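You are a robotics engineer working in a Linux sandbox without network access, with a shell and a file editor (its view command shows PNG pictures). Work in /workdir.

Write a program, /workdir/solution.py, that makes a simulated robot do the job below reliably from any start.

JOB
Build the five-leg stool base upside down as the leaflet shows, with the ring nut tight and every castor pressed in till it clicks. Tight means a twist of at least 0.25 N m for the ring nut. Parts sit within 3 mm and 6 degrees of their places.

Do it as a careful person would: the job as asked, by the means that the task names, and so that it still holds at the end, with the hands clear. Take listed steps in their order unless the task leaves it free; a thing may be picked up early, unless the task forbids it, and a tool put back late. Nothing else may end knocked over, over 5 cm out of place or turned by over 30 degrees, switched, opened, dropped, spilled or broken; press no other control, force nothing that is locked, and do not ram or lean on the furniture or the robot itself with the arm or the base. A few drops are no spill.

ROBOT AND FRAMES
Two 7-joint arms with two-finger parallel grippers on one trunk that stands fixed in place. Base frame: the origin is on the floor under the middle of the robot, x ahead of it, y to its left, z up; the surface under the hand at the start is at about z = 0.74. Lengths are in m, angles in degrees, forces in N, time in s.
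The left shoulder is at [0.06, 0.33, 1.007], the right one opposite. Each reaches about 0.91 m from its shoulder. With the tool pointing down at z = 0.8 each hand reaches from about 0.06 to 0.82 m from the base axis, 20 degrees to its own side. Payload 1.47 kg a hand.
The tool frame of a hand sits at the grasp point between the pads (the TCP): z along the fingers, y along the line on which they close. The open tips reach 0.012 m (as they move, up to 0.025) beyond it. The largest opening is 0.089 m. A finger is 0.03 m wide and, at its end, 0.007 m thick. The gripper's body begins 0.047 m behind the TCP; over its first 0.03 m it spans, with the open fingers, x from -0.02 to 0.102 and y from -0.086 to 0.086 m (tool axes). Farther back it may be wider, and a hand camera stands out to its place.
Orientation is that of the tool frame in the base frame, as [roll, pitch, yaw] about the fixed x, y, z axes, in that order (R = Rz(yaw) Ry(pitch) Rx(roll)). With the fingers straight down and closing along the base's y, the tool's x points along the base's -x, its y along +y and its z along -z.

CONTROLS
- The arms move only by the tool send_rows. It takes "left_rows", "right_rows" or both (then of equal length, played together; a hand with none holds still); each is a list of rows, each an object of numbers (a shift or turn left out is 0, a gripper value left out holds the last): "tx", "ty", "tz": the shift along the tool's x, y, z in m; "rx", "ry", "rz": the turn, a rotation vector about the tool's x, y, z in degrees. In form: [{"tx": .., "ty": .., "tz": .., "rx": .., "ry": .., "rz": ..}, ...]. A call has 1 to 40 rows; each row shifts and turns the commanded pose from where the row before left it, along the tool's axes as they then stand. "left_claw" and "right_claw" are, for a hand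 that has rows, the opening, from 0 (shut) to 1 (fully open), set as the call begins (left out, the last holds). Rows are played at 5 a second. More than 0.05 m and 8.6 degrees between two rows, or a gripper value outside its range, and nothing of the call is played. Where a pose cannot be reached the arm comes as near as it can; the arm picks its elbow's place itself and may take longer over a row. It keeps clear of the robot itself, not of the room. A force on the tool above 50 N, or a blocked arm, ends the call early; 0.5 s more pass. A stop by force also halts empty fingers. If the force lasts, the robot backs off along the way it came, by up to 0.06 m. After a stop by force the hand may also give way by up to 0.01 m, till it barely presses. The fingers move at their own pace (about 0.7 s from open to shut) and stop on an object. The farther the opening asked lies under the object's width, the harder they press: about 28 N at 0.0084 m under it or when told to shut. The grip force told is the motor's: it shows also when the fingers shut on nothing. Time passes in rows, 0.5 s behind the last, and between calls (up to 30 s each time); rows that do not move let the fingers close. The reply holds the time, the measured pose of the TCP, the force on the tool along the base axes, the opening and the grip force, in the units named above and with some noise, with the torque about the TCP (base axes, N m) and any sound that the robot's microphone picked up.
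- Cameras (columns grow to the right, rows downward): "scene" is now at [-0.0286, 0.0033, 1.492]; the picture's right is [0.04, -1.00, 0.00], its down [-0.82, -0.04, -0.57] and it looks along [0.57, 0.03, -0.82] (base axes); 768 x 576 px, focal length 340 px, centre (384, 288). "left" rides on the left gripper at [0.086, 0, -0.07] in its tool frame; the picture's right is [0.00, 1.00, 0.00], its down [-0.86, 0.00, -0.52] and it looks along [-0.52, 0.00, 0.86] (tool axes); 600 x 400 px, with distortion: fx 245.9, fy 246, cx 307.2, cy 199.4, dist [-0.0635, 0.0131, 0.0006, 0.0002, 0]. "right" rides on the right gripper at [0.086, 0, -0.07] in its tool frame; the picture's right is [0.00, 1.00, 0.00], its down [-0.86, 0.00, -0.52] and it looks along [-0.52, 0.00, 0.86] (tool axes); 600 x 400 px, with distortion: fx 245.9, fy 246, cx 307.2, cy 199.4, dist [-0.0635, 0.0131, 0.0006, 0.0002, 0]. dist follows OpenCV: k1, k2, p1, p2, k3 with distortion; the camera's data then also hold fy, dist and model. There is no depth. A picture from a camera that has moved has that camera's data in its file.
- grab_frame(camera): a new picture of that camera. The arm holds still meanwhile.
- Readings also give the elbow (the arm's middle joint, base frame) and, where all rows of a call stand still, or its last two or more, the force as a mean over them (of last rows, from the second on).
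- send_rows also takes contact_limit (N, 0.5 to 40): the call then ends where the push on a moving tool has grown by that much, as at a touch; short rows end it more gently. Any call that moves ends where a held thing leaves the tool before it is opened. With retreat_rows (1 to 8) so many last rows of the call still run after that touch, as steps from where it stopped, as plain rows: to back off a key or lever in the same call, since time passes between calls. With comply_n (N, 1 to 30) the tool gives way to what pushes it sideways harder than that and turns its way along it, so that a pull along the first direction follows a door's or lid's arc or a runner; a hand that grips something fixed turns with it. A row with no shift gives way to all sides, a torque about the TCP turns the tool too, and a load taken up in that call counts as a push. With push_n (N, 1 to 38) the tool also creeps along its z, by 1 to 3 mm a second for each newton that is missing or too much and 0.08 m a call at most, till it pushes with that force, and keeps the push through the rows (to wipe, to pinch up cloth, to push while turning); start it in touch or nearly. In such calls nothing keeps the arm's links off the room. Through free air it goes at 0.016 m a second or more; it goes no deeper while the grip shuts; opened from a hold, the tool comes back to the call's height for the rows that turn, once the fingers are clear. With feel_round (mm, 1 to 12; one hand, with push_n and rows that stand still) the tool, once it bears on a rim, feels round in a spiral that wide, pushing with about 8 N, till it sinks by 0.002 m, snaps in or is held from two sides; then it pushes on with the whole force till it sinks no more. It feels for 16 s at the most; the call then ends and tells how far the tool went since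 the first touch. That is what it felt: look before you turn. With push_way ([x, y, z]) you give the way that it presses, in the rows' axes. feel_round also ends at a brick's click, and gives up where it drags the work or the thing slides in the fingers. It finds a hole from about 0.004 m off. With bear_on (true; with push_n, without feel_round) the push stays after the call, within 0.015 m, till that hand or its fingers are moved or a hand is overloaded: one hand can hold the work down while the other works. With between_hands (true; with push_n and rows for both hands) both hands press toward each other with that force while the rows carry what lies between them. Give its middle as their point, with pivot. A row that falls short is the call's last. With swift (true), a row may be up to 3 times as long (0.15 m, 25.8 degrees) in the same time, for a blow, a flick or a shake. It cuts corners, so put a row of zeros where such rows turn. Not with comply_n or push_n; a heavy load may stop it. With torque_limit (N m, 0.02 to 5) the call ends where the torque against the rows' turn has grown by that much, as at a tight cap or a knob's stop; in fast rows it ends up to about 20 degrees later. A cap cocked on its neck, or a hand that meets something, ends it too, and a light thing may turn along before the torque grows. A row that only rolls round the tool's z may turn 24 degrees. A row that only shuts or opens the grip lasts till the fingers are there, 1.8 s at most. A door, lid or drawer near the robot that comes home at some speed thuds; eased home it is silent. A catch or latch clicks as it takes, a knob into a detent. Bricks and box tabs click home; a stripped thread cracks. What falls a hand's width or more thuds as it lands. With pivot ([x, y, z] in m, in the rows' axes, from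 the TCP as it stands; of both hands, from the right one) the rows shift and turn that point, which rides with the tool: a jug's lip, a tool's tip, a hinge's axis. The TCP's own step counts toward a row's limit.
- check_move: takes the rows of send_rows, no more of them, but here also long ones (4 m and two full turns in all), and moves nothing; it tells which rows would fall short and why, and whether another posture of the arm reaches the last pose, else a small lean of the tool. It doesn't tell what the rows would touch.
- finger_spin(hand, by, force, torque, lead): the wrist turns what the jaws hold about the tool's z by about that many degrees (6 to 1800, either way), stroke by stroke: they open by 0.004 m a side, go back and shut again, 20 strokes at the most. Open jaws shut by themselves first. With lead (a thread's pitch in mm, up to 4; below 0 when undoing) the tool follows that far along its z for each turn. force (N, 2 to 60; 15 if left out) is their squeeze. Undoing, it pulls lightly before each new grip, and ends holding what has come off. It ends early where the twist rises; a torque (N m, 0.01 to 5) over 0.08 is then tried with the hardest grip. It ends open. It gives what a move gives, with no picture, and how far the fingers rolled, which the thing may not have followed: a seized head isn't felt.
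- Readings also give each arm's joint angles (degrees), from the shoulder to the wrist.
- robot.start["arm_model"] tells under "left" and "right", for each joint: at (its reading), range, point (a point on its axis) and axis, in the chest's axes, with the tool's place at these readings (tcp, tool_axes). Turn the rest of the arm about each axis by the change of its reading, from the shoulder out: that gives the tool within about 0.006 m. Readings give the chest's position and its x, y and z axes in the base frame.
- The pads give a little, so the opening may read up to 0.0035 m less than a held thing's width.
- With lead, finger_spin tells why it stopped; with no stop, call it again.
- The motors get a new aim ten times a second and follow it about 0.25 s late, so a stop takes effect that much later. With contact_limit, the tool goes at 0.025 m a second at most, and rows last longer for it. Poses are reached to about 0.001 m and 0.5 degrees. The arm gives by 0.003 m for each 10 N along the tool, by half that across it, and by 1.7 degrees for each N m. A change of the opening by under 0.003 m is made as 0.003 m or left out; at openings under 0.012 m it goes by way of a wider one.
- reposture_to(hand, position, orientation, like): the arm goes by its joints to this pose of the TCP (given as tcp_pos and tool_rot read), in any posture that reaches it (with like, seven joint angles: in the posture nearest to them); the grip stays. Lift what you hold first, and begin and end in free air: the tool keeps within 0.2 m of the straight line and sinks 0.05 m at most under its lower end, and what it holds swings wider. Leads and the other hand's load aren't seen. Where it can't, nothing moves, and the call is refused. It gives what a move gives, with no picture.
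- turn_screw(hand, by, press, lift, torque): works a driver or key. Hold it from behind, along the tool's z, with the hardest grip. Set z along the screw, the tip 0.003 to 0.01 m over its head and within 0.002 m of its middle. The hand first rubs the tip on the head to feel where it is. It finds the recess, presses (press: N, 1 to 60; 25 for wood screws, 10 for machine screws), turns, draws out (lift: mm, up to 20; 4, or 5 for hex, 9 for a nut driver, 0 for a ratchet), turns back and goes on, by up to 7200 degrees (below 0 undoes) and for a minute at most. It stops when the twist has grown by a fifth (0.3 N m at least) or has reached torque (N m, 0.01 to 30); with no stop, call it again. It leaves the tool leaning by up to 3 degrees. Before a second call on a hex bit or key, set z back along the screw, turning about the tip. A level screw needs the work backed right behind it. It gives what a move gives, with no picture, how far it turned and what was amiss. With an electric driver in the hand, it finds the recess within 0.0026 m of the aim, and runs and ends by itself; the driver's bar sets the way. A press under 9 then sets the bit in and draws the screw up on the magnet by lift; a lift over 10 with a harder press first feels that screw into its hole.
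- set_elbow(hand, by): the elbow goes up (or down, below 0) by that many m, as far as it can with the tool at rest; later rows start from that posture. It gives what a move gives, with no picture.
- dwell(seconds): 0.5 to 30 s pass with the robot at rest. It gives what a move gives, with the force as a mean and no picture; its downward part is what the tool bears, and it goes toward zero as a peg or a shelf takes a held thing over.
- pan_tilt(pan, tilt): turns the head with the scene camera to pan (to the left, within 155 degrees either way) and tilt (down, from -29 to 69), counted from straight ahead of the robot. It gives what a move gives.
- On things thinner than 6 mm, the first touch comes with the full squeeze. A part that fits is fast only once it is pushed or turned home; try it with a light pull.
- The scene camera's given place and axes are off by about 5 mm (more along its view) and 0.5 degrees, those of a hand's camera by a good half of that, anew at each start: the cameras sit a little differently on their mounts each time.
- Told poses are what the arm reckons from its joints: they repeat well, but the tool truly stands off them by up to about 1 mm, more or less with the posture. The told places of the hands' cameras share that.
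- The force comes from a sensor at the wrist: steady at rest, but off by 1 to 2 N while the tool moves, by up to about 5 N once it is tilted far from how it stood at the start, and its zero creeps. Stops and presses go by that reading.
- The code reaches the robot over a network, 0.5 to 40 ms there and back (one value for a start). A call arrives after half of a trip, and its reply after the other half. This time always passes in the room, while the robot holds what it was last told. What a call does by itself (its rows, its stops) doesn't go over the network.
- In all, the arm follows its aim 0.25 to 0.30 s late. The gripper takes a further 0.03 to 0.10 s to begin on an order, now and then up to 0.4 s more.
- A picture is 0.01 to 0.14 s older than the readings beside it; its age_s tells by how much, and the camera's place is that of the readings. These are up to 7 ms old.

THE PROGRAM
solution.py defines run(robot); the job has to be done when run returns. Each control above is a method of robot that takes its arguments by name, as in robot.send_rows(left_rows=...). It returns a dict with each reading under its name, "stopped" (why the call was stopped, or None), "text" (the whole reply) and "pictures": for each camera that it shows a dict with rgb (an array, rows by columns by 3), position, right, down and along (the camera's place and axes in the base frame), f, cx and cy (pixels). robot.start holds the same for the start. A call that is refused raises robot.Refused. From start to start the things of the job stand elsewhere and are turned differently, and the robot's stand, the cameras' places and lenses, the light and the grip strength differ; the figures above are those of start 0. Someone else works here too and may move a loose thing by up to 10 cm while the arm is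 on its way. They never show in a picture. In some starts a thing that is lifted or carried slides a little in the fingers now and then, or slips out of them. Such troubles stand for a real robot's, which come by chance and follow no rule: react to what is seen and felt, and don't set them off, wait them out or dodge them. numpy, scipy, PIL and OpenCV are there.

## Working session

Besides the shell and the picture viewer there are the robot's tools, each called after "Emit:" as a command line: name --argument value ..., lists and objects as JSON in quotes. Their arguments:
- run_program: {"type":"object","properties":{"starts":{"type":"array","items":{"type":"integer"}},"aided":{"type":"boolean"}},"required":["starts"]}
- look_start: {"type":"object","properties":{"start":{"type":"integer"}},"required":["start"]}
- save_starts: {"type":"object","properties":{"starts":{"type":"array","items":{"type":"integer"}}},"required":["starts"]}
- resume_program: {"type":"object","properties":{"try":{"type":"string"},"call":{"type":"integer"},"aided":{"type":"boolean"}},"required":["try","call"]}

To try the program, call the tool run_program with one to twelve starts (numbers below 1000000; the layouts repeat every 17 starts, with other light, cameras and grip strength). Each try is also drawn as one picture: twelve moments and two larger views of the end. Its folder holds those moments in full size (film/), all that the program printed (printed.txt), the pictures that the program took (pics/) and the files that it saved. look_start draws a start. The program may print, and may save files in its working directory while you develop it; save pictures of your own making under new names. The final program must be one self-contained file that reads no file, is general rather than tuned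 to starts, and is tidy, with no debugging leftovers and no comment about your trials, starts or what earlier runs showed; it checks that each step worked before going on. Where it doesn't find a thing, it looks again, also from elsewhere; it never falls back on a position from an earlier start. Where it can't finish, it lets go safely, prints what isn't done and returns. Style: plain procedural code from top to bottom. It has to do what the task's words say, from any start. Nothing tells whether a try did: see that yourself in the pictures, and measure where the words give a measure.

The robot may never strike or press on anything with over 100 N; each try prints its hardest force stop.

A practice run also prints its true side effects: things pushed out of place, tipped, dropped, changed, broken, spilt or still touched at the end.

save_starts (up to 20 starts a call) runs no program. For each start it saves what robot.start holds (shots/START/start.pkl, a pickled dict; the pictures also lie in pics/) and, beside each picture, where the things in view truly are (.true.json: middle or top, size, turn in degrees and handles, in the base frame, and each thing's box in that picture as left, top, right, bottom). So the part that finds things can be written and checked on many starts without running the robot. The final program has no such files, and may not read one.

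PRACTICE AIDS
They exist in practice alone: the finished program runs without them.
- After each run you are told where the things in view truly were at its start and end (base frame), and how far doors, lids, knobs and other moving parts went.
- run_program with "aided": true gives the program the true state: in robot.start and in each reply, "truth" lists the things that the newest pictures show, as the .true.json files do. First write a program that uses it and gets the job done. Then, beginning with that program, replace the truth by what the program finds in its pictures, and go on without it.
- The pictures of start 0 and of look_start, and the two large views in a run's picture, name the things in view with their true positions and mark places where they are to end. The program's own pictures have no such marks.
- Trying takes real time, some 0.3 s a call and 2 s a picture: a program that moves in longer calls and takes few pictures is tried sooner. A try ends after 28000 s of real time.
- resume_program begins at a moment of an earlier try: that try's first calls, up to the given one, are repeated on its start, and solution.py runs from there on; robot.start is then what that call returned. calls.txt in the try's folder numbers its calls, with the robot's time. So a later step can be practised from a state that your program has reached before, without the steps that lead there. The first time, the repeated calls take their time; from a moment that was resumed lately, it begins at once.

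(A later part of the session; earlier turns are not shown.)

```bash
cd /workdir; cat src/f_*.py
```

```text
# ---------------------------------------------------------------- finding things

PAINTS = ("black", "tyre", "white", "orange", "brass", "wood", "edge")
VOXEL = 0.004

# The ways in which each kind of thing may lie, and the turns about the upright to try for each.
LIES = {
    "leaflet": [(turn(Y, 30), range(-24, 25, 3))],
    "tray": [(np.eye(4), range(-30, 31, 3))],
    "board": [(np.eye(4), range(-45, 46, 3))],
    "hub": [(np.eye(4), range(0, 72, 6))],
    "plate": [(np.eye(4), [0])],
    "nut": [(np.eye(4), [0]), (turn(Y, 90), range(0, 180, 15))],
    "leg": [(turn(X, roll), range(first, first + 180, 5)) for roll in (0, 90, -90, 180) for first in (0, 180)],
    "castor": [(lie, range(0, 360, 15)) for lie in
               [turn(Y, pitch) for pitch in (3, -127, -96, 70, 120, 170)] + [turn(X, 90), turn(X, -90)]],
    "insert": [(np.eye(4), [0]), (turn(Y, 180), [0])]
              + [(turn(Y, 81.5), range(first, first + 180, 20)) for first in (0, 180)],
}

# What a fit needs to count: its share of edges and its tint; and how many guesses are tried at one place.
PROOF = {"tray": (0.15, 0.3, 2), "board": (0.15, 0.3, 2), "hub": (0.25, 0, 2), "plate": (0.3, 0.35, 2),
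         "nut": (0.25, 0.6, 2), "leg": (0.3, 0.4, 6), "castor": (0.3, 0.5, 1), "insert": (0.3, 0.25, 4)}
WAYS = unit(np.random.default_rng(0).normal(size=(400, 3)))
RACK_HOLES = np.array([[0.084 * k - 0.182, -0.088, 0.015] for k in range(5)])


def ramp(values, zero, one):
    return np.clip((values - zero) / (one - zero), 0, 1)


def grid_of(xs, ys, z):
    return np.stack(np.broadcast_arrays(xs[:, None], ys[None], z), -1).astype(np.float32)


def robot_mask(view):
    """Where the picture shows a hand or an arm."""
    mask = np.zeros(view["rgb"].shape[:2], np.uint8)
    back = inverse(camera_of(view))
    corners = np.array([[x, y, z] for x in (-1, 1) for y in (-1, 1) for z in (-1, 1)])
    for hand, (frame, width, posture) in view["hands"].items():
        middles, halves = hand_boxes(width)
        shapes = list(apply(back @ frame, middles[:, None] + (halves[:, None] + 0.002) * corners))
        if hand == view["camera"]:
            shapes = shapes[:-2]
        else:
            centres, radii = arm_balls(hand, posture[None])
            balls = apply(back, centres[0])[:, None] + radii[:, None, None] * corners
            shapes += [np.vstack(pair) for pair in zip(balls, balls[1:])]
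        for shape in shapes:
            if shape[:, 2].min() > 0.005:
                cv2.fillConvexPoly(mask, cv2.convexHull(pixels(view, shape).astype(np.int32)), 1)
    return mask


def shown(view, points, mask):
    """Where points (base frame) lie in the picture, and how much that view counts for them."""
    local = apply(inverse(camera_of(view)).astype(np.float32), points)
    spots = pixels(view, local)
    free = in_picture(view, spots) & (local[..., 2] > 0.05) & (sample(mask, spots) == 0)
    return spots, free * (camera_of(view)[2, 3] - points[..., 2]) ** 2 / length(local) ** 3


def even_colours(view, mask):
    """The picture's colours as shares of the bare table's."""
    rgb = cv2.GaussianBlur(view["rgb"].astype(np.float32), (0, 0), 0.8) + 3
    table = grid_of(ROOM["front"] + np.arange(0.02, 0.6, 0.008), np.arange(ROOM["wall"], 0.62, 0.008), ROOM["table"])
    spots, weight = shown(view, table, mask)
    colours = sample(rgb, spots)[weight > 0] if weight.any() else rgb.reshape(-1, 3)
    level = np.percentile(colours[:, 0], 60)
    grey = colours[(colours[:, 2] > 0.8 * colours[:, 0]) & (colours[:, 0] > 0.6 * level)]
    rgb /= level * (np.median(grey / grey[:, :1], 0) if len(grey) > 20 else 1)
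    around = cv2.medianBlur((np.clip(rgb[::4, ::4, 0], 0.8, 1.3) * 150).astype(np.uint8), 21) / np.float32(150)
    return rgb / cv2.resize(around, rgb.shape[1::-1])[..., None]


def paint_maps(view):
    """For each paint, how well each pixel fits it (0 to 255), and the robot's mask."""
    if "paints" not in view:
        mask = robot_mask(view)
        red, green, blue = np.moveaxis(even_colours(view, mask), -1, 0)
        greenness, blueness = green / red, blue / red
        slope = length(np.hypot(*np.float32(view["slopes"]))) / 28 / (view["rgb"].mean(2) + 20)
        maps = [ramp(red, 0.68, 0.48) * ramp(blueness, 0.6, 0.75),
                ramp(red, 0.25, 0.45) * ramp(red, 0.98, 0.82) * ramp(blueness, 0.8, 0.92),
                ramp(blue, 1.02, 1.22),
                ramp(greenness, 0.72, 0.6),
                ramp(blueness, 0.56, 0.46) * ramp(greenness, 0.6, 0.7),
                ramp(blueness, 0.86, 0.76) * ramp(greenness, 0.62, 0.72),
                cv2.GaussianBlur(cv2.dilate(ramp(slope, 0.015, 0.05), np.ones((2, 2))), (0, 0), 1.0)]
        view["paints"] = (255 * np.stack(maps, -1)).astype(np.uint8), mask
    return view["paints"]


def paint_volume(views, low, high):
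    """For each paint and voxel over a patch of the table, the share of the views that show the paint there."""
    xs, ys = (np.arange(a, b, VOXEL) for a, b in zip(low, high))
    layers = []
    for z in ROOM["table"] + np.arange(0, 0.112, VOXEL):
        total, weights = 0, 0.2
        for view in views:
            maps, mask = paint_maps(view)
            spots, weight = shown(view, grid_of(xs, ys, z), mask)
            total, weights = total + sample(maps, spots) * weight[..., None], weights + weight
        layers.append((total / weights[..., None]).astype(np.uint8))
    return {"paints": np.ascontiguousarray(np.moveaxis(layers, -1, 0)), "low": np.array(low), "views": views}


def resting(kind, lie, height):
    """The pose of a thing that lies so, with its middle over the origin and its lowest point at height."""
    model = MODELS[kind]
    x, y, _ = apply(lie, model["middle"][None])[0]
    return shift(-x, -y, height - apply(lie, model["skin"])[:, 2].min()) @ lie


def marks_of(kind, frame):
    """Groups of points by which a thing is known from above: each with its places, paints and weight."""
    model, body = MODELS[kind], [{"kind": kind, "pose": frame}]
    skin, edges = apply(frame, model["skin"]), apply(frame, model["edges"])
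    top = ROOM["table"] + 0.105
    faces = np.flatnonzero((model["normals"] @ frame[2, :3] > 0.45) & (skin[:, 2] < top) & (model["paints"] != "steel"))
    faces = faces[:200][~behind_parts(frame[:3, 3] + 9 * Z, skin[faces[:200]] + 0.003 * Z, body)][:100]
    paints = np.array([PAINTS.index(paint if paint in PAINTS else "edge") for paint in model["paints"][faces]])
    lifted = apply(frame, model["edges"] + model["cell"] * model["outward"])
    edges = edges[~behind_parts(frame[:3, 3] + 9 * Z, lifted, body) & (edges[:, 2] < top)]
    edges = edges[::len(edges) // 100 + 1]

    rim = cv2.convexHull(skin[skin[:, 2] < top, :2].astype(np.float32))[:, 0]
    steps = np.concatenate([[0], np.cumsum(length(np.roll(rim, -1, 0) - rim))])
    along = np.linspace(0, steps[-1], 40, endpoint=False)
    rim = np.stack([np.interp(along, steps[:-1], values, period=steps[-1]) for values in rim.T], 1)
    rim += 0.009 * unit(np.roll(rim, -1, 0) - np.roll(rim, 1, 0))[:, ::-1] * [1, -1]
    nearest = length(rim[:, None] - skin[faces, :2]).argmin(1)
    return [(skin[faces], paints, 0.1 if kind == "hub" else 0.7),
            (edges, np.full(len(edges), PAINTS.index("edge")), 0.9 if kind == "hub" else 0.5),
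            (np.column_stack([rim, skin[faces[nearest], 2]]), paints[nearest], -0.5)]


def guesses(volume, kind):
    """Poses at which the volume's paints look like this kind of thing, with their scores, the best first."""
    rows, columns = volume["paints"].shape[2:]
    margin, found = 75, []
    padded = np.pad(volume["paints"], ((0, 0), (0, 0), (margin, margin), (margin, margin)))
    for lie, headings in LIES[kind]:
        best, which, frames = np.zeros((rows, columns), np.float32), np.zeros((rows, columns), int), []
        for height in [0.0] if kind in ("leaflet", "hub", *BOARDS) else [0.002, 0.019 if kind == "plate" else 0.014]:
            frame = resting(kind, lie, ROOM["table"] + height)
            marks = marks_of(kind, frame)
            for heading in headings:
                score = np.zeros((rows, columns), np.float32)
                for points, paints, weight in marks:
                    cells = np.rint((apply(turn(Z, heading), points) - ROOM["table"] * Z) / VOXEL).astype(int)
                    total = np.zeros((rows, columns), np.uint16)
                    for (i, j, k), paint in zip(cells + [margin, margin, 0], paints):
                        total += padded[paint, max(k, 0), i:i + rows, j:j + columns]
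                    score += total * np.float32(weight / 255 / len(points))
                which[score > best] = len(frames)
                best = np.maximum(best, score)
                frames.append(turn(Z, heading) @ frame)
        for cell in np.argwhere((best == ndimage.maximum_filter(best, 5)) & (best > 0.15)):
            found.append((float(best[tuple(cell)]), shift(*(volume["low"] + VOXEL * cell)) @ frames[which[tuple(cell)]]))
    return sorted(found, key=lambda guess: -guess[0])


def best_views(views, point, count):
    weights = np.array([shown(view, point[None, None], paint_maps(view)[1])[1].item() for view in views])
    return [views[k] for k in np.argsort(-weights)[:count] if weights[k] > 0]


def overlap(part, things):
    """The share of a part's surface that lies inside the room's walls or in the place of another part."""
    skin = apply(part["pose"], MODELS[part["kind"]]["skin"][:300])
    rivals = [thing for thing in things if thing["kind"] not in BOARDS or part["kind"] in BOARDS]
    return np.mean((gap_to(rivals, skin, 0.002) < 0.001) | (room_gap(skin) < -0.006))


def tint(part, views, things):
    """How well the pictures' colours suit a part at its pose, from 0 to 1."""
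    model, total, count = MODELS[part["kind"]], 0.0, 1e-6
    known = np.flatnonzero(np.isin(model["paints"], PAINTS))[:500]
    points, normals = apply(part["pose"], model["skin"][known]), model["normals"][known] @ part["pose"][:3, :3].T
    paints = np.array([PAINTS.index(paint) for paint in model["paints"][known]], int)
    for view in views:
        eye = camera_of(view)[:3, 3]
        spots = pixels(view, apply(inverse(camera_of(view)), points))
        seen = in_picture(view, spots) & (np.sum(normals * unit(eye - points), 1) > 0.4) & (normals[:, 2] > 0.3)
        seen[seen] = ~behind_hands(view, points[seen])
        seen[seen] = ~behind_parts(eye, (points + 0.001 * normals)[seen], [part, *things])
        if seen.any():
            total += sample(paint_maps(view)[0], spots[None, seen])[0, np.arange(seen.sum()), paints[seen]].sum() / 255
            count += seen.sum()
    return total / count if len(known) else 1.0


def facing(kind):
    """For each of the ways to look at a model, how much of each surface point shows."""
    model = MODELS[kind]
    if "facing" not in model:
        points, normals, body = model["skin"][:300], model["normals"][:300], [{"kind": kind, "pose": np.eye(4)}]
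        model["facing"] = np.array([np.maximum(0, normals @ way - 0.15)
                                    * ~behind_parts(way, points + 0.001 * normals, body) for way in WAYS], np.float32)
    return model["facing"]


def castor_likeness(frames, shaded, count):
    """How well the light and dark of a castor at each pose matches the pictures."""
    model, total, area = MODELS["castor"], 0, 1
    base, gain = np.where(model["paints"][:count] == "black", [[0.26], [0.09]], [[0.55], [0.3]])
    want = np.log(base + gain * np.maximum(0, frames[:, 2, :3] @ model["normals"][:count].T)).astype(np.float32)
    for view, image in shaded:
        seen = (inverse(camera_of(view)) @ frames).astype(np.float32)
        way = -np.einsum("nij,ni->nj", seen[:, :3, :3], apply(seen, model["middle"][None])[:, 0])
        spots = pixels(view, apply(seen, model["skin"][:count].astype(np.float32)))
        shade, grey, free = np.moveaxis(sample(image, spots), -1, 0)
        weight = facing("castor")[(way @ WAYS.T).argmax(1), :count] * free * in_picture(view, spots)
        size = weight.sum(1) + 1e-3
        weight /= size[:, None]
        a, b = (values - (weight * values).sum(1, keepdims=True) for values in (shade, want))
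        pattern = (weight * a * b).sum(1) / np.sqrt(((weight * a * a).sum(1) + 0.01) * ((weight * b * b).sum(1) + 0.01))
        level = (weight * grey * np.exp(-0.5 * ((shade - want) / 0.3) ** 2)).sum(1)
        total, area = total + (pattern + level) / 2 * size, area + size
    return total / area


def jiggled(frames, distance, degrees, dice):
    """Castor poses shaken about their middles; every fourth is also spun about one of its axes."""
    spins = dice.normal(size=(len(frames), 3)) * degrees
    count = len(spins[1::4])
    spins[1::4] += np.eye(3)[dice.integers(0, 3, count)] * dice.uniform(-180, 180, (count, 1))
    moves = np.tile(np.eye(4), (len(frames), 1, 1))
    moves[:, :3, :3] = Rotation.from_rotvec(spins, degrees=True).as_matrix()
    moves[:, :3, 3] = dice.normal(size=(len(frames), 3)) * distance
    middle = shift(*MODELS["castor"]["middle"])
    return frames @ middle @ moves @ inverse(middle)


def castor_poses(frame, views):
    """Up to three different poses near this one at which the pictures' shades look like a castor."""
    shaded, dice = [], np.random.default_rng(0)
    for view in views:
        mask = paint_maps(view)[1]
        red, green, blue = np.moveaxis(even_colours(view, mask), -1, 0)
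        shaded.append((view, np.stack([np.log(green), ramp(blue / red, 0.72, 0.86), 1 - mask], -1).astype(np.float32)))
    frames = np.vstack([[frame] * 50, jiggled(np.array([frame] * 3000), 0.006, 150, dice)])
    scores = castor_likeness(frames, shaded, 100)
    for keep, tries, step in ((300, 8, 5), (200, 8, 4), (100, 12, 3), (50, 16, 2.5), (25, 16, 2), (12, 24, 1.5)):
        best = frames[np.argsort(-scores)[:keep]]
        frames = jiggled(np.repeat(best, tries, 0), step / 1000, 2.6 * step, dice)
        frames[::tries] = best
        scores = castor_likeness(frames, shaded, 100 if keep > 50 else 300).reshape(keep, tries)
        frames, scores = frames[tries * np.arange(keep) + scores.argmax(1)], scores.max(1)
    chosen = []
    for k in np.argsort(-scores):
        if scores[k] > 0.42 and all(turn_between(frames[k], earlier) > 12 for earlier in chosen):
            chosen.append(frames[k])
    return chosen[:3]


def rolled(frame, degrees):
    """A castor's pose turned about its axle."""
    return frame @ WHEEL @ turn(Y, degrees) @ inverse(WHEEL)


def castor_fit(guess, views, things):
    """A castor's wheels are fitted first, then its stem: in a hole of the rack, or where it shows."""
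    def best_of(frames, spread, reaches):
        fits = [refit({"kind": "castor", "pose": frame}, views, spread, reaches, things) for frame in frames]
        return max(fits, key=lambda fit: fit["share"], default={**guess, "share": 0})

    fit = best_of(castor_poses(guess["pose"], views), (3, 3, 3, 5, 5, 5), (6, 4, 2.5))
    if fit["share"] < 0.25:
        return fit
    frames = np.array([rolled(fit["pose"], degrees) for degrees in range(-70, 71)])
    for tray in parts_of("tray"):
        misses = length(frames[:, None, :3, 3] - apply(tray["pose"], RACK_HOLES)).min(1)
        if misses.min() < 0.008:
            return {**fit, "pose": frames[misses.argmin()], "firm": True}
    return best_of([best_of(frames[::10], (1, 1, 1, 3, 3, 3), (3, 2.5))["pose"]], (2, 2, 2, 3, 3, 3), (3, 2.5, 2.5))


def level_fit(guess, views, things):
    """A free fit, replaced by one that stands level if the pictures suit that as well."""
    kind = guess["kind"]
    if kind in (*BOARDS, "hub"):
        return {**refit(guess, views, (8, 8, 0.1, 0.05, 0.05, 3), (10, 6, 4, 3, 2.5), things), "firm": True}
    fit = refit(guess, views, (4, 4, 5, 8, 8, 8), (10, 6, 4, 3, 2.5), things)
    if fit["share"] > 0.25 and angle_between(fit["pose"][:3, 2], Z) < 25:
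        level = shift(*middle_of(fit)) @ turn(Z, heading_of(fit["pose"][:3, 0])) @ shift(*-MODELS[kind]["middle"])
        for frame, rise in ((grounded(kind, level), 0.1), (level, 2)):
            trial = refit({"kind": kind, "pose": frame}, views, (3, 3, rise, 0.05, 0.05, 2), (5, 3, 2.5), things)
            if trial["share"] > 0.88 * fit["share"]:
                return {**trial, "firm": True}
    return fit


def proven(fit, views, things):
    """Whether the pictures' edges and colours bear a fit out; its tint is noted."""
    least_share, least_tint, _ = PROOF[fit["kind"]]
    fit["tint"] = min(tint(fit, views, things), 0.7)
    return fit["share"] > 0.5 or (fit["share"] > least_share and fit["tint"] > least_tint)


def find(volume, kind, count, things):
    """Up to count things of a kind, apart from these things, that the volume's pictures bear out."""
    fits, tried = [], np.zeros((0, 3))
    least_share, _, per_place = PROOF[kind]
    for _, frame in guesses(volume, kind):
        guess = {"kind": kind, "pose": frame}
        middle, sure = middle_of(guess), [fit for fit in fits if fit["share"] > least_share + 0.12]
        if len(tried) == per_place * (count + 3) + 10 or (len(sure) >= count and len(tried) > count + 1):
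            break
        if middle[0] < ROOM["front"] - 0.015 or np.sum(length(tried - middle) < 0.03) >= per_place:
            continue
        below = middle - np.arange(0, 0.08, 0.01)[:, None] * Z
        if overlap(guess, things + sure) > 0.3 or gap_to(without(things + sure, *parts_of(*BOARDS)), below).min() < 0:
            continue
        views = best_views(volume["views"], middle, 5)
        if len(views) < 2:
            continue
        tried = np.vstack([tried, middle])
        fit = (castor_fit if kind == "castor" else level_fit)(guess, views, things)
        if proven(fit, views, things) and overlap(fit, things + sure) < 0.12:
            fits.append(fit)
    found = []
    for fit in sorted(fits, key=lambda fit: -fit["share"] - 0.4 * fit["tint"]):
        if len(found) < count and overlap(fit, things + found) < 0.12:
            found.append({"firm": False, "state": "loose", "base": None, "shunned": [], **fit})
    return found
```

```bash
cd /workdir; cat src/g_*.py src/h_*.py
```

```text
# ---------------------------------------------------------------- moving

CAMERA_ON_TOOL = shift(0.0863, 0, -0.0707) @ turn(Y, -31.14) @ turn(Z, 90)


def hand_points(width):
    """Points on the outside of a hand at this opening (tool frame)."""
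    points = []
    for middle, half in zip(*hand_boxes(width)):
        spacing = 0.009 if middle[2] > -0.04 else 0.02
        axes = [np.linspace(-1, 1, int(2 * size / spacing) + 2) for size in half]
        grid = np.stack(np.meshgrid(*axes), -1).reshape(-1, 3)
        points.append(middle + half * grid[np.abs(grid).max(1) == 1])
    return np.vstack(points)


def clearance(frames, points, things):
    """For each pose, how near these points of it come to the room, the arms' feet or things."""
    result = [np.zeros(0)]
    for first in range(0, len(frames), 200):
        placed = apply(frames[first:first + 200], points)
        feet = [length((placed - shoulder(hand))[..., :2]) - 0.07 for hand in HANDS]
        result.append(np.minimum.reduce([room_gap(placed), gap_to(things, placed, 0.022), *feet]).min(1))
    return np.concatenate(result)


def rows_between(start, end, step):
    """Rows that carry the tool from one pose to another along a straight line."""
    way = inverse(start) @ end
    spin = Rotation.from_matrix(way[:3, :3]).as_rotvec()
    count = min(36, int(max(length(way[:3, 3]) / step, np.degrees(length(spin)) / 8)) + 1)
    rows = []
    for k in range(count):
        move = Rotation.from_rotvec(-spin * k / count).apply(way[:3, 3])
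        values = np.concatenate([move, np.degrees(spin)]) / count
        rows.append(dict(zip(("tx", "ty", "tz", "rx", "ry", "rz"), values.tolist())))
    return rows


def play(hand, rows, width=None, **options):
    """Play rows; returns why they were stopped, or None."""
    if width is not None:
        options[hand + "_claw"] = float(np.clip(width / FULL_OPENING, 0, 1))
    return command("send_rows", **{hand + "_rows": rows}, **options)["stopped"]


def glide(hand, target, step=0.025, **options):
    return play(hand, rows_between(tool(hand), target, step) + [{}], **options)


def set_opening(hand, width):
    play(hand, [{}] * 3, width)


def way_is_clear(hand, start, end, points, things):
    """Whether the arm and these points of the hand stay clear between two postures."""
    postures = np.linspace(start, end, int(np.abs(end - start).max() / 0.05) + 6)
    gap = arm_gap(hand, postures, joints(other(hand)))
    if gap.min() < min(0.024, gap[0], gap[-1]) - 0.004:
        return False
    tools = forward(hand, postures)[0]
    gone = np.cumsum(length(np.diff(tools[:, :3, 3], axis=0, prepend=tools[:1, :3, 3])))
    gap = clearance(tools, points, things)
    need = np.minimum(gap[0] + 0.1 * gone, gap[-1] + 0.1 * (gone[-1] - gone)) - 0.003
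    return (gap > np.minimum(need, 0.018)).all()


def rest_pose(hand):
    if hand == "left":
        return downward((0.42, 0.54, 1.08), 15)
    return downward((0.46, ROOM["wall"] + 0.2, 1.12), 0)


def detours(hand, target):
    """Tool poses to go by: over the way's two ends, drawn in toward the resting place, and that place."""
    rest, frames = rest_pose(hand), [rest_pose(hand), downward((0.45, shoulder(hand)[1] / 2, 1.05), 0)]
    for end in (tool(hand), target):
        inward = (rest[:3, 3] - end[:3, 3]) * [1, 1, 0]
        frames += [shift(*(share * inward + rise * Z)) @ end
                   for share, rise in ((0, 0.05), (0.1, 0.1), (0.3, 0.17), (0.7, max(0, 1.05 - end[2, 3])))]
        frames.append(downward(end[:3, 3] + 0.3 * inward + 0.15 * Z, heading_of(end[:3, 3] - shoulder(hand))))
    return np.array(frames)


def travel(hand, target, then=None):
    """Bring the tool to a pose through free air, in an easy posture; False where there is no way."""
    here, beside, load = joints(hand), joints(other(hand)), ROBOT["held"].get(hand)
    points, things = hand_points(opening(hand)), without(ROOM["parts"], load)
    if load:
        points = np.vstack([points, apply(load["in_hand"], MODELS[load["kind"]]["skin"][:250])])
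    goal, cost = postures_for(hand, target[None], beside, here, None if then is None else then[None])
    if np.isinf(cost[0]):
        return False
    frames = detours(hand, target)
    postures, cost = postures_for(hand, frames, beside, (here + goal[0]) / 2)
    usable = np.isfinite(cost) & (clearance(frames, points, things) > 0.02)
    stops = [(target, goal[0]), (None, here), *zip(frames[usable], postures[usable])]
    routes, reached = [(0.0, 0.0, [1])], set()
    while routes:
        _, spent, route = heapq.heappop(routes)
        posture = stops[route[-1]][1]
        if route[-1] in reached or (route[1:] and not way_is_clear(hand, stops[route[-2]][1], posture, points, things)):
            continue
        if route[-1] == 0:
            return all(swing(hand, *stops[k]) for k in route[1:])
        reached.add(route[-1])
        for k, (_, onward) in enumerate(stops):
            total = spent + 0.6 + length(onward - posture)
            heapq.heappush(routes, (total + length(goal[0] - onward) + 0.6 * (k > 0), total, route + [k]))
    return False


def swing(hand, target, posture):
    """Go by the joints; a way that the robot turns down is split in two."""
    stops = [(target, posture)]
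    while stops:
        frame, like = stops[-1]
        angles = Rotation.from_matrix(frame[:3, :3]).as_euler("xyz", degrees=True)
        try:
            reply = command("reposture_to", hand=hand, position=frame[:3, 3].tolist(),
                            orientation=angles.tolist(), like=np.degrees(like).tolist())
        except ROBOT["link"].Refused:
            if np.abs(like - joints(hand)).max() < 0.3:
                return False
            halfway = (like + joints(hand)) / 2
            stops.append((forward(hand, halfway[None])[0][0], halfway))
            continue
        require(not reply["stopped"], f"the {hand} arm was stopped on its way")
        stops.pop()
    return True


def go(hand, target, then=None):
    require(travel(hand, target, then), f"there is no free way for the {hand} arm")


def park(hand):
    if length(tool(hand)[:3, 3] - rest_pose(hand)[:3, 3]) > 0.02:
        go(hand, rest_pose(hand))
    ROBOT["rest"][hand] = joints(hand)


# ---------------------------------------------------------------- looking

def look(camera):
    """A new picture, taken once the arm has come to rest."""
    if camera in HANDS:
        play(camera, [{}])
    return make_view(camera, command("grab_frame", camera=camera)["pictures"][camera])


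def look_around(hand, point, distance, count):
    """Up to count pictures of a point from different sides."""
    park(other(hand))
    views, outward = [], heading_of(point - shoulder(hand))
    for side, pitch in ((-80, 5), (0, 31), (80, 5), (140, 15), (-140, 15), (-45, 30), (45, 30), (0, 55), (0, 5)):
        frame = downward((0, 0, 0), outward + side, pitch)
        frame = shift(*(point - apply(frame @ CAMERA_ON_TOOL, distance * Z[None])[0])) @ frame
        if len(views) < count and travel(hand, frame):
            views.append(look(hand))
    return views


def look_everywhere():
    """Pictures of the whole table, from both hands and the head."""
    near, far, wall = max(0.43, ROOM["front"] + 0.14), min(0.68, ROOM["front"] + 0.38), ROOM["wall"]
    rounds = {"left": [(near + 0.02, 0.45, 0, 0), (far + 0.02, 0.47, 0, 31), (far, 0.42, -90, 0),
                       (near, 0.42, -90, 0), (near + 0.06, 0.2, -30, 20)],
              "right": [(near + 0.02, wall + 0.24, 0, 0), (near, wall + 0.19, -90, 20), (far, wall + 0.19, -90, 20),
                        (far + 0.02, wall + 0.22, 0, 31), (far, wall + 0.27, 90, 0), (near, wall + 0.28, 90, 0),
                        (near + 0.08, -0.04, 30, 20)]}
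    views = []
    for hand in HANDS:
        park(other(hand))
        for x, y, heading, pitch in rounds[hand]:
            if travel(hand, downward((x, y, ROOM["table"] + 0.26), heading, pitch)):
                views.append(look(hand))
    park("right")
    return views + [look("scene")]


def whole_table(views):
    return paint_volume(views, (ROOM["front"] - 0.1, ROOM["wall"] - 0.04), (ROOM["front"] + 0.7, 0.8))


def nearer_hand(point):
    return min(HANDS, key=lambda hand: length(point - shoulder(hand)) + 0.25 * (hand in ROBOT["held"]))


def note_found(part, fit):
    move(part, fit["pose"])
    part["firm"] = fit.get("firm", False)


def hunt(part):
    """Find a part that may not be where it was: at that place, around it, then on the whole table."""
    point, things = np.append(middle_of(part)[:2], ROOM["table"] + 0.03), things_but(part)
    for hand in HANDS:
        if hand not in ROBOT["held"] and opening(hand) < 0.06:
            set_opening(hand, FULL_OPENING)
    views = look_around(nearer_hand(point), point, 0.3, 3)
    fit = level_fit(part, views, things) if views[1:] else None
    found = [fit] if fit and fit["share"] > 0.45 and proven(fit, views, things) else []
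    if views and not found:
        found = find(paint_volume(views, point[:2] - 0.2, point[:2] + 0.2), part["kind"], 1, things)
    found = found or find(whole_table(views + look_everywhere()), part["kind"], 1, things)
    require(found, f"a {part['kind']} is not to be found")
    note_found(part, found[0])


def look_again():
    """Look at the whole table anew, and find the loose parts that are no longer where they were."""
    volume = whole_table(look_everywhere())
    for part in parts_of("leg", "plate", "nut", "insert", "castor", state="loose"):
        views = best_views(volume["views"], middle_of(part), 5)
        if views and refit(part, views, (2, 2, 2, 3, 3, 3), others=things_but(part))["share"] < 0.28:
            for fit in find(volume, part["kind"], 1, things_but(part)):
                note_found(part, fit)
# ---------------------------------------------------------------- choosing grasps

ROUND = range(0, 360, 15)
STOP_COST = 4.0


def pinch(frame, width, depth, cost, use="fit", aside=0.0, spare=0.012):
    """A grasp whose pads close on the origin of frame, with the tips depth beyond it.

    Its use is to fit the part, only to carry it, to pass it to the other hand, or to fetch it from a bad place.
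    """
    return {"pose": frame @ shift(aside, 0, depth - tip_reach(width)), "width": width, "open": width + spare,
            "cost": cost, "use": use}


def leg_grasps():
    grasps = []
    for x in (0.072, 0.1, 0.13, 0.16):
        width, top, cost = 0.0385 - 0.06 * x, 0.0488 - 0.121 * x, ((x - 0.085) / 0.06) ** 2
        for heading in (180, 0):
            for pitch in (-15, 0, 15, 30, 45):
                frame = downward((x, 0, top - (0.012 if x < 0.11 else 0.008)), heading, pitch)
                use = "fit" if x < 0.08 and 0 <= pitch <= 30 else "carry"
                grasps.append(pinch(frame, width, 0.011, cost + 1.2 * (heading == 0 and use == "fit"), use))
    for side in (1, -1):
        frame = shift(0.155, 0.006 * side, 0.015) @ turn(X, -90 * side) @ downward((0, 0, 0), 0)
        grasps.append(pinch(frame, 0.031, 0.011, 1, "pass", spare=0.016))
    return grasps


def insert_grasps():
    grasps = [pinch(downward((0, 0, 0.0283), heading, pitch), 0.0232, 0.007, abs(pitch) / 60)
              for heading in ROUND for pitch in (-15, 0, 15, 30)]
    return grasps + [pinch(downward((0, 0, 0.0283), heading, pitch), 0.0232, 0.005, 1.5, "carry", aside)
                     for heading in ROUND[::2] for pitch in (-50, -35, 45, 60, 80) for aside in (-0.007, 0.007)]


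def castor_grasps():
    grasps = []
    for heading in (180, 0):
        for pitch in range(-135, 136, 15):
            use, cost = "fit" if abs(pitch) <= 30 else "carry", min(1, abs(pitch) / 60)
            grasps.append(pinch(downward((0.014, 0, 0.059), heading, pitch), 0.048, 0.012, cost + (heading == 0) / 2, use))
            if abs(pitch) <= 105:
                grasps.append(pinch(downward((0.0175, 0, 0.059), heading + 90, pitch), 0.0545, 0.012, 1, "carry"))
    return grasps


GRASPS = {
    "hub": [pinch(downward((0, 0, 0.064), heading, pitch), 0.0385, 0.011, pitch / 60)
            for heading in ROUND for pitch in (0, 15, 30)],
    "leg": leg_grasps(),
    "plate": [pinch(downward((0, 0, 0.012), heading, pitch), 0.052, 0.0058 - pitch / 4000, pitch / 20)
              for heading in ROUND for pitch in (0, 10, 20)],
    "nut": [pinch(downward((0, 0, 0.01), heading, pitch), 0.055, 0.0062 - pitch / 4000, pitch / 20)
            for heading in ROUND for pitch in (0, 10, 20, 35)],
    "insert": insert_grasps(),
    "castor": castor_grasps(),
}

# Points of each part round which the fingers may close when none of the grasps above can be had.
HANDLES = {"hub": [(0, 0, 0.064)], "plate": [(0, 0, 0.012)], "nut": [(0, 0, 0.01)],
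           "leg": [(x, 0, 0.032 - 0.1 * x) for x in (0.02, 0.05, 0.08, 0.11, 0.14, 0.17)] + [(0.2024, 0, 0.028)],
           "insert": [(0, 0, 0.013), (0, 0, 0.028)], "castor": [(0.0192, 0, 0.059), (0, 0, 0.035), (0, 0, 0.015)]}


def effort(tools, width, things, hands=HANDS):
    """How hard it is for each hand, open to width, to come to each tool pose."""
    _, first, back = np.unique(tools.reshape(-1, 16).round(4) + 0.0, axis=0, return_index=True, return_inverse=True)
    tools, points = tools.reshape(-1, 4, 4)[first], hand_points(width)
    lean = angle_between(tools[:, :3, 2], -Z)
    cost = np.where(lean < 76, (lean / 45) ** 2, np.inf)
    for backed, need in ((0.0, 0.0005), (0.025, 0.003), (0.05, 0.005), (0.075, 0.008)):
        live = np.isfinite(cost)
        gap = clearance(tools[live] @ shift(z=-backed), points, things)
        cost[live] += np.where(gap > need, (np.maximum(0, need + 0.005 - gap) / 0.005) ** 2, np.inf)
    live, result = np.isfinite(cost), np.array([cost] * len(hands))
    for costs, hand in zip(result, hands):
        costs[live] += postures_for(hand, tools[live], ROBOT["rest"][other(hand)], then=shift(z=0.07) @ tools[live])[1]
        costs += (np.maximum(0, ROBOT["arm"][hand]["side"] * tools[:, 1, 3] - 0.1) / 0.1) ** 2
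    return result[:, back.ravel()]


def efforts(frames, grasps, things):
    """The effort for each hand of holding a part at each of these poses with each grasp."""
    result = np.zeros((len(HANDS), len(frames), len(grasps)))
    widths, poses = (np.array([grasp[key] for grasp in grasps]) for key in ("open", "pose"))
    for width in np.unique(widths):
        tools = np.array(frames)[:, None] @ poses[widths == width]
        result[:, :, widths == width] = effort(tools, width, things).reshape(len(HANDS), len(frames), -1)
    return result + [grasp["cost"] for grasp in grasps]


def pick_efforts(part, grasps, things):
    """The effort of each grasp on a part where it is, for each hand; grasps that failed there count more."""
    cost = efforts([part["pose"]], grasps, things)[:, 0]
    for hand, failed in part["shunned"]:
        tools = part["pose"] @ np.array([grasp["pose"] for grasp in grasps])
        near = (length(tools[:, :3, 3] - failed[:3, 3]) < 0.015) & (np.abs(tools - failed).max((1, 2)) < 0.5)
        cost[HANDS.index(hand), near] += 2
    if holder_of(part):
        cost[HANDS.index(holder_of(part))] = np.inf
        cost[:, ~used_to(grasps, "fit")] = np.inf
    return cost


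def fetching_grasps(part):
    """The easiest of all the ways in which the pads meet opposite sides of a part as it lies."""
    model, grasps = MODELS[part["kind"]], []
    turns = pose(part["pose"][:3, :3].T) @ np.array([downward((0, 0, 0), heading, pitch, roll) for heading in ROUND
                                                     for pitch in range(-45, 61, 15) for roll in range(-30, 31, 15)])
    for handle in HANDLES[part["kind"]]:
        near = length(model["skin"] - handle) < 0.045
        points = (model["skin"][near] - handle) @ turns[:, :3, :3]
        normals = model["normals"][near] @ turns[:, :3, :3]
        for depth in (0.011, 0.006):
            between = (np.abs(points[..., 0]) < 0.015) & (points[..., 2] < depth)
            sides = np.array([np.where(between, side * points[..., 1], -1) for side in (1, -1)])
            reach = sides.max(2)
            touch = (sides > reach[..., None] - 0.001)[..., None]
            spots, ways = ((touch * values).sum(2) / touch.sum(2) for values in (points, normals))
            slant, wedge = angle_between(spots[0] - spots[1], Y), length(ways[0] + ways[1]) / 2
            cost = 1.5 + slant / 15 + wedge / 0.15 + length(handle - model["middle"]) / 0.04 + (depth < 0.01)
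            for k in np.flatnonzero((slant < 35) & (wedge < 0.3) & (reach.sum(0) < 0.07)):
                frame = shift(*handle) @ turns[k] @ shift(y=(reach[0, k] - reach[1, k]) / 2)
                grasps.append(pinch(frame, 0.004 * np.ceil(reach[:, k].sum() / 0.004), depth, cost[k], "fetch", spare=0.01))
    cost = pick_efforts(part, grasps, things_but()).min(0)
    return [grasps[k] for k in np.argsort(cost)[:16] if np.isfinite(cost[k])]


def used_to(grasps, *uses):
    return np.array([grasp["use"] in uses for grasp in grasps], bool)


def holder_of(part):
    return next((hand for hand, held in ROBOT["held"].items() if held is part), None)


# ---------------------------------------------------------------- choosing places

LEG_SEATS = [turn(Z, 72 * k) @ shift(0.035) for k in range(5)]
SOCKET = shift(0.2024)
INSERT_SEAT, CASTOR_SEAT = SOCKET @ shift(z=0.0155), SOCKET @ shift(z=0.0237)


def place_at(seat, base=None, cost=0.0, uses=("fit",), giver=None):
    """A pose for a part, on another part or in the room, and the grasps with which it may be brought there.

    With a giver, the part is held at that pose for the other hand.
    """
    return {"seat": seat, "base": base, "cost": cost, "uses": uses, "giver": giver}


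def pose_of(place):
    return place["seat"] if place["base"] is None else place["base"]["pose"] @ place["seat"]


def table_places(kind, things):
    """Places on the table or a board where a part can lie clear of these things."""
    solids, skin = without(things, *parts_of(*BOARDS)), MODELS[kind]["skin"][:150]
    lies = [turn(Y, 52), turn(Y, -129), turn(X, 90), turn(X, -90)] if kind == "castor" else [np.eye(4)]
    if kind == "insert":
        lies.append(turn(Y, 81.5))
    lies = np.array([turn(Z, yaw) @ resting(kind, lie, ROOM["table"]) for lie in lies for yaw in ROUND[::2]])
    spots = grid_of(ROOM["front"] + np.arange(0.07, 0.42, 0.02), np.arange(-0.3, 0.58, 0.02), ROOM["table"] + 0.02)
    spots = spots.reshape(-1, 3)
    score = gap_to(solids, spots, 0.09) - 0.1 * length(spots[:, :2] - [0.45, 0.0])
    places, used = [], 0
    while used < (4 if kind in ("castor", "insert") else 6) and np.isfinite(score.max()):
        spot = spots[score.argmax()]
        frames = grounded(kind, shift(*spot[:2]) @ lies)
        body = apply(frames, skin)
        wider = body + 0.012 * unit((body - spot) * [1, 1, 0])
        good = (np.ptp(floor_under(np.hstack([body, wider])), axis=1) == 0) & (wider[..., 0].min(1) > ROOM["front"])
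        good &= (gap_to(solids, body).min(1) > 0.015) & (room_gap(body + 0.05 * Z).min(1) > 0.04)
        places += [place_at(frame, uses=("fit", "carry", "fetch")) for frame in frames[good]]
        used += good.any()
        score[length(spots - spot) < (0.11 if good.any() else 0.03)] = -np.inf
    return places


def stopovers(part):
    """Places where a part can wait to be taken anew: the table or, for a leg on its side, the other hand."""
    places = table_places(part["kind"], things_but(part))
    if part["kind"] == "leg" and abs(part["pose"][2, 2]) < 0.7:
        for yaw in (-25, 0, 25, 155, 180, 205):
            for roll in (-45, 45):
                frame = shift(0.47, 0, ROOM["table"] + 0.16) @ turn(Z, yaw) @ turn(X, roll) @ shift(-0.11)
                places.append(place_at(frame, uses=("pass",), giver="right" if frame[1, 2] > 0 else "left"))
    return places


def place_efforts(places, grasps, things):
    """For each hand, place and grasp: the effort of bringing a part there, and that of taking it from there."""
    takes = efforts([pose_of(place) for place in places], grasps, things)
    gives = takes - [grasp["cost"] for grasp in grasps]
    for k, place in enumerate(places):
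        gives[:, k, ~used_to(grasps, *place["uses"])] = np.inf
        if place["giver"]:
            side = HANDS.index(place["giver"])
            gives[1 - side, k] = takes[side, k] = takes[1 - side, k, ~used_to(grasps, "fit")] = np.inf
    return gives + np.array([[place["cost"]] for place in places]), takes


def plan(part, goals):
    """The first carry of the easiest way to a goal: hand, grasp, and stopovers with their costs from there on."""
    grasps, things, stops = GRASPS[part["kind"]], things_but(part), []
    picks = pick_efforts(part, grasps, things)
    onward = place_efforts(goals, grasps, things)[0].min(1)
    if (picks + onward).min() > STOP_COST + 1.5 and not holder_of(part):
        stops, extra = stopovers(part), fetching_grasps(part)
        if extra:
            grasps, picks = grasps + extra, np.hstack([picks, pick_efforts(part, extra, things)])
            onward = np.hstack([onward, place_efforts(goals, extra, things)[0].min(1)])
    if stops:
        gives, takes = place_efforts(stops, grasps, things)
        for _ in range(3):
            values = (takes + onward[:, None]).min((0, 2)) + STOP_COST
            onward = np.minimum(onward, (gives + values[:, None]).min(1))
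        stops = [{**stop, "cost": value} for stop, value in zip(stops, values) if np.isfinite(value)]
    total = picks + onward
    if np.isinf(total.min()):
        return None
    side, best = np.unravel_index(total.argmin(), total.shape)
    return HANDS[side], grasps[best], stops


def by_ease(hand, places):
    """The places to which the hand can bring the part as it now holds it, the easiest first."""
    part = ROBOT["held"][hand]
    places = [place for place in places if place["giver"] in (None, hand) and part["grasp"]["use"] in place["uses"]]
    if not places:
        return []
    tools = np.array([pose_of(place) for place in places]) @ inverse(part["in_hand"])
    cost = effort(tools, part["grasp"]["open"], things_but(), [hand])[0] + [place["cost"] for place in places]
    return [places[k] for k in np.argsort(cost) if np.isfinite(cost[k])]
```

```bash
cd /workdir; cat src/i_*.py
```

```text
# ---------------------------------------------------------------- taking and placing parts

# How high over its place a part is held while it is lined up.
LOOK_FROM = {"hub": 0.03, "leg": 0.043, "plate": 0.036, "nut": 0.02, "insert": 0.023, "castor": 0.06}
PLAY = (0.3, 0.3, 0.2, 0.1, 0.1, 1.5)


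def fit_together(part, views, *extra):
    """A part fitted to fresh pictures together with what is fitted to it, and with extra riders."""
    riders = [(rider, PLAY) for rider in riders_of(part) if all(rider is not more for more, _ in extra)] + list(extra)
    spread = (3, 3, 0.05, 0.02, 0.02, 1 if part["state"] == "built" else 3) if part["firm"] else (3, 3, 2, 4, 4, 4)
    return refit(part, views, spread, CLOSE_UP, things_but(part, *(rider for rider, _ in riders)), riders=riders)


def see(part, views):
    """Put a part's pose right from fresh pictures; False where they don't show it."""
    fit = fit_together(part, views) if views else {"share": 0}
    if fit["share"] > 0.33:
        move(part, fit["pose"])
    return fit["share"] > 0.33


def see_held(hand, view):
    """Find how a part sits in the fingers; if it has slid, look for it farther from where it was gripped."""
    part, frame = ROBOT["held"][hand], tool(hand)
    loosely = part["grasp"]["use"] == "fetch"
    spread = (2, 2, 2, 6, 6, 6) if loosely else (1.2, 1, 1.5, 1, 2, 1)

    def fitted(slide):
        guess = {"kind": part["kind"], "pose": frame @ slide @ part["gripped"]}
        return refit(guess, [{**view, "load": []}], spread, CLOSE_UP, axes=frame[:3, :3])

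    fit = fitted(np.eye(4))
    if fit["share"] < 0.42:
        slides = [shift(x, 0, z) for x in (-0.004, 0, 0.004) for z in (-0.004, 0, 0.004, 0.008)]
        if loosely:
            slides = [turn(X, roll) @ turn(Z, yaw) for roll in (-20, 0, 20) for yaw in (-20, 0, 20)]
        slid = max((fitted(slide @ turn(Y, pitch)) for slide in slides for pitch in range(-30, 31, 10)),
                   key=lambda trial: trial["share"])
        if slid["share"] > fit["share"] + 0.06:
            fit, part["gripped"] = slid, inverse(frame) @ slid["pose"]
    if fit["share"] > 0.2:
        part["in_hand"] = inverse(frame) @ fit["pose"]
    part["pose"] = frame @ part["in_hand"]
    return fit["share"] > 0.2


def approach(hand, target, width):
    """Bring the open hand to a short way before a grasp; False where there is no way."""
    if other(hand) not in ROBOT["held"]:
        park(other(hand))
    set_opening(hand, width)
    return travel(hand, target @ shift(z=-0.075), target)


def close_in(hand, target):
    """The last part of the way to a grasp, ready to stop at a touch; then the fingers shut."""
    glide(hand, target @ shift(z=-0.045))
    glide(hand, target, contact_limit=5)
    require(length(tool(hand)[:3, 3] - target[:3, 3]) < 0.004, f"the {hand} hand met something")
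    set_opening(hand, 0)


def back_off(hand, width):
    set_opening(hand, width)
    glide(hand, tool(hand) @ shift(z=-0.065))


def grip(hand, part, grasp):
    """Shut a hand on a part; False where the arm has no way to it."""
    part["shunned"].append((hand, part["pose"] @ grasp["pose"]))
    if not approach(hand, part["pose"] @ grasp["pose"], grasp["open"]):
        return False
    require(see(part, [look(hand)]), f"the {part['kind']} is not where it was")
    close_in(hand, part["pose"] @ grasp["pose"])
    least = 0.6 * grasp["width"] if grasp["use"] == "fetch" else grasp["width"] - 0.005
    require(least < opening(hand) < grasp["open"] - 0.005, f"the {part['kind']} was not gripped well")
    in_hand = inverse(tool(hand)) @ part["pose"]
    miss = (in_hand - inverse(grasp["pose"]))[:3, 3]
    if opening(hand) < grasp["width"] + 0.003:
        in_hand = shift(miss[0], 0, miss[2]) @ inverse(grasp["pose"])
    part.update(grasp=grasp, gripped=in_hand, in_hand=in_hand, shunned=[], firm=False)
    ROBOT["held"][hand] = part
    return True


def pick(hand, part, grasp):
    """Take a part from where it lies or from the other hand; False where the arm has no way to it."""
    giver = holder_of(part)
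    if not grip(hand, part, grasp):
        return False
    if giver:
        del ROBOT["held"][giver]
        back_off(giver, 0.06)
        park(giver)
    else:
        axis = part["pose"][:3, 2] if part["pose"][2, 2] > 0.85 and part["kind"] == "castor" else Z
        glide(hand, shift(*0.03 * axis) @ tool(hand), step=0.008)
        glide(hand, shift(z=0.04) @ tool(hand))
    require(opening(hand) > 0.005, f"the {part['kind']} slipped out")
    return True


def tool_over(hand, place, height):
    return shift(z=height) @ pose_of(place) @ inverse(ROBOT["held"][hand]["in_hand"])


def offset_from(hand, place):
    """Where the held part stands from its place."""
    return (tool(hand) @ ROBOT["held"][hand]["in_hand"] - pose_of(place))[:3, 3]


def hover(hand, place):
    """Carry the held part to a little over its place; False where there is no way."""
    height = max(0.055, 0.025 + LOOK_FROM[ROBOT["held"][hand]["kind"]] * bool(place["base"]))
    return travel(hand, tool_over(hand, place, 0 if place["giver"] else height), tool_over(hand, place, 0))


def carry(hand, places):
    """Carry the held part to the easiest of these places that there is a way to."""
    return next((place for place in by_ease(hand, places)[:12] if hover(hand, place)), None)


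def line_up(hand, place):
    """Put the held part in line over its seat, by what the hand's camera shows of both."""
    part, base, height = ROBOT["held"][hand], place["base"], LOOK_FROM[ROBOT["held"][hand]["kind"]]
    for attempt in range(4):
        view = look(hand)
        require(see_held(hand, view), f"the {part['kind']} does not show in the {hand} hand")
        if not see(base, [view]) and attempt == 0:
            require(see(base, look_around(hand, pose_of(place)[:3, 3], 0.26, 2)), f"the {base['kind']} has moved")
            require(hover(hand, place), f"there is no free way for the {hand} arm")
        offset = offset_from(hand, place)
        if length(offset[:2]) < 0.0005 and offset[2] < height + 0.003:
            return
        glide(hand, tool_over(hand, place, height))


def lower(hand, place, beyond):
    """Lower the part till it touches or is beyond its seat by so much; where it catches early, feel for the hole."""
    part = ROBOT["held"][hand]
    if part["kind"] == "castor":
        glide(hand, tool_over(hand, place, 0.03))
    glide(hand, tool_over(hand, place, -beyond), step=0.004, contact_limit=5, comply_n=2)
    for _ in range(2):
        if offset_from(hand, place)[2] > 0.005:
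            play(hand, [{}] * 5, push_n=8, feel_round=4, push_way=(-tool(hand)[2, :3]).tolist())
        if offset_from(hand, place)[2] > 0.003:
            glide(hand, shift(z=-offset_from(hand, place)[2] - beyond) @ tool(hand), 0.004, contact_limit=7, comply_n=2)
    require(offset_from(hand, place)[2] < 0.005, f"the {part['kind']} did not go in")


def let_go(hand):
    part = ROBOT["held"].pop(hand)
    part["pose"] = tool(hand) @ part["in_hand"]
    back_off(hand, part["grasp"]["open"] + 0.002)


def put(hand, place):
    """Set the part that hovers over a place down there; one that is held out for the other hand stays."""
    part = ROBOT["held"][hand]
    see_held(hand, look(hand))
    if place["giver"]:
        return
    glide(hand, tool_over(hand, place, 0.025))
    glide(hand, tool_over(hand, place, -0.012), step=0.003, contact_limit=3)
    let_go(hand)
    part.update(pose=pose_of(place), firm=part["kind"] != "castor" and pose_of(place)[2, 2] > 0.9)
    if not (part["firm"] and see(part, [look(hand)])):
        hunt(part)


def bring(part, goals):
    """Get a part over one of the goals, by stopovers if need be: the hand that holds it, and the goal."""
    for _ in range(10):
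        chosen = plan(part, goals)
        if not chosen:
            make_room(part, goals)
            continue
        hand, grasp, stops = chosen
        if pick(hand, part, grasp):
            place = carry(hand, goals + stops) or carry(hand, stopovers(part))
            require(place, f"there is no place for the {part['kind']}")
            if any(place is goal for goal in goals):
                return hand, place
            put(hand, place)
    raise Failed(f"the {part['kind']} cannot be brought to its place")


def ease_of(part):
    """The least effort of taking a part, with a stopover counted in where the grasp cannot fit it."""
    grasps = GRASPS[part["kind"]]
    return (pick_efforts(part, grasps, things_but(part)) + STOP_COST * ~used_to(grasps, "fit")).min()


def make_room(part, goals):
    """Move aside the loose part that is most in the way."""
    skin = MODELS[part["kind"]]["skin"][:200]
    points = np.vstack([apply(part["pose"], skin), apply(pose_of(goals[0]), skin)])
    loose = without(parts_of("leg", "plate", "nut", "insert", "castor", state="loose"), part)
    gaps = [gap_to([thing], points, 0.1).min() + np.isinf(ease_of(thing)) for thing in loose]
    require(min(gaps, default=1) < 0.08, f"the {part['kind']} is out of reach")
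    put_aside(loose[int(np.argmin(gaps))])


def put_aside(part):
    """Lay a part down away from where it is and from where the legs are to go."""
    ghosts = [{"kind": "leg", "pose": parts_of("hub")[0]["pose"] @ seat} for seat in LEG_SEATS]
    places = table_places(part["kind"], things_but() + ghosts)
    require(places and plan(part, places), f"the {part['kind']} is in the way")
    put(*bring(part, places))


def find_stool():
    """See that the hub stands where it was; if not, find it anew, by its legs once it has some."""
    hub = parts_of("hub")[0]
    before, legs = hub["pose"], parts_of("leg", state="built")
    if not legs:
        return hunt(hub)
    for leg in legs:
        move(leg, before @ leg["seat"])
    views = look_around(nearer_hand(before[:3, 3]), before[:3, 3], 0.3, 3)
    if see(hub, views):
        return
    views += look_everywhere()
    for leg in find(whole_table(views), "leg", 5, parts_of(*BOARDS)):
        move(hub, min((leg["pose"] @ inverse(seat) for seat in LEG_SEATS), key=lambda frame: turn_between(frame, before)))
        if see(hub, best_views(views, hub["pose"][:3, 3], 3)):
            return
    move(hub, before)
    raise Failed("the stool is not to be found")


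def recover(part, thoroughly):
    """After a mishap: draw the hands back, set down what they hold, and find the stool and the part again."""
    hub, lost = parts_of("hub")[0], [part] + without(ROBOT["held"].values(), part)
    for hand in HANDS:
        if hand in ROBOT["held"] and opening(hand) < 0.005:
            held = ROBOT["held"].pop(hand)
            held["pose"] = tool(hand) @ held["in_hand"]
        if hand not in ROBOT["held"] and tool(hand)[2, 3] < ROOM["table"] + 0.2:
            back_off(hand, max(opening(hand) + 0.012, 0.04))
    for hand in list(ROBOT["held"]):
        if glide(hand, shift(z=0.05) @ tool(hand), step=0.005, contact_limit=15):
            let_go(hand)
    if not holder_of(hub):
        find_stool()
    for hand, held in list(ROBOT["held"].items()):
        place = carry(hand, table_places(held["kind"], things_but()))
        require(place, f"there is no place for the {held['kind']}")
        put(hand, place)
        lost = without(lost, held)
    for thing in without(lost, hub):
        if thing["state"] == "loose":
            hunt(thing)
    if thoroughly:
        look_again()
```

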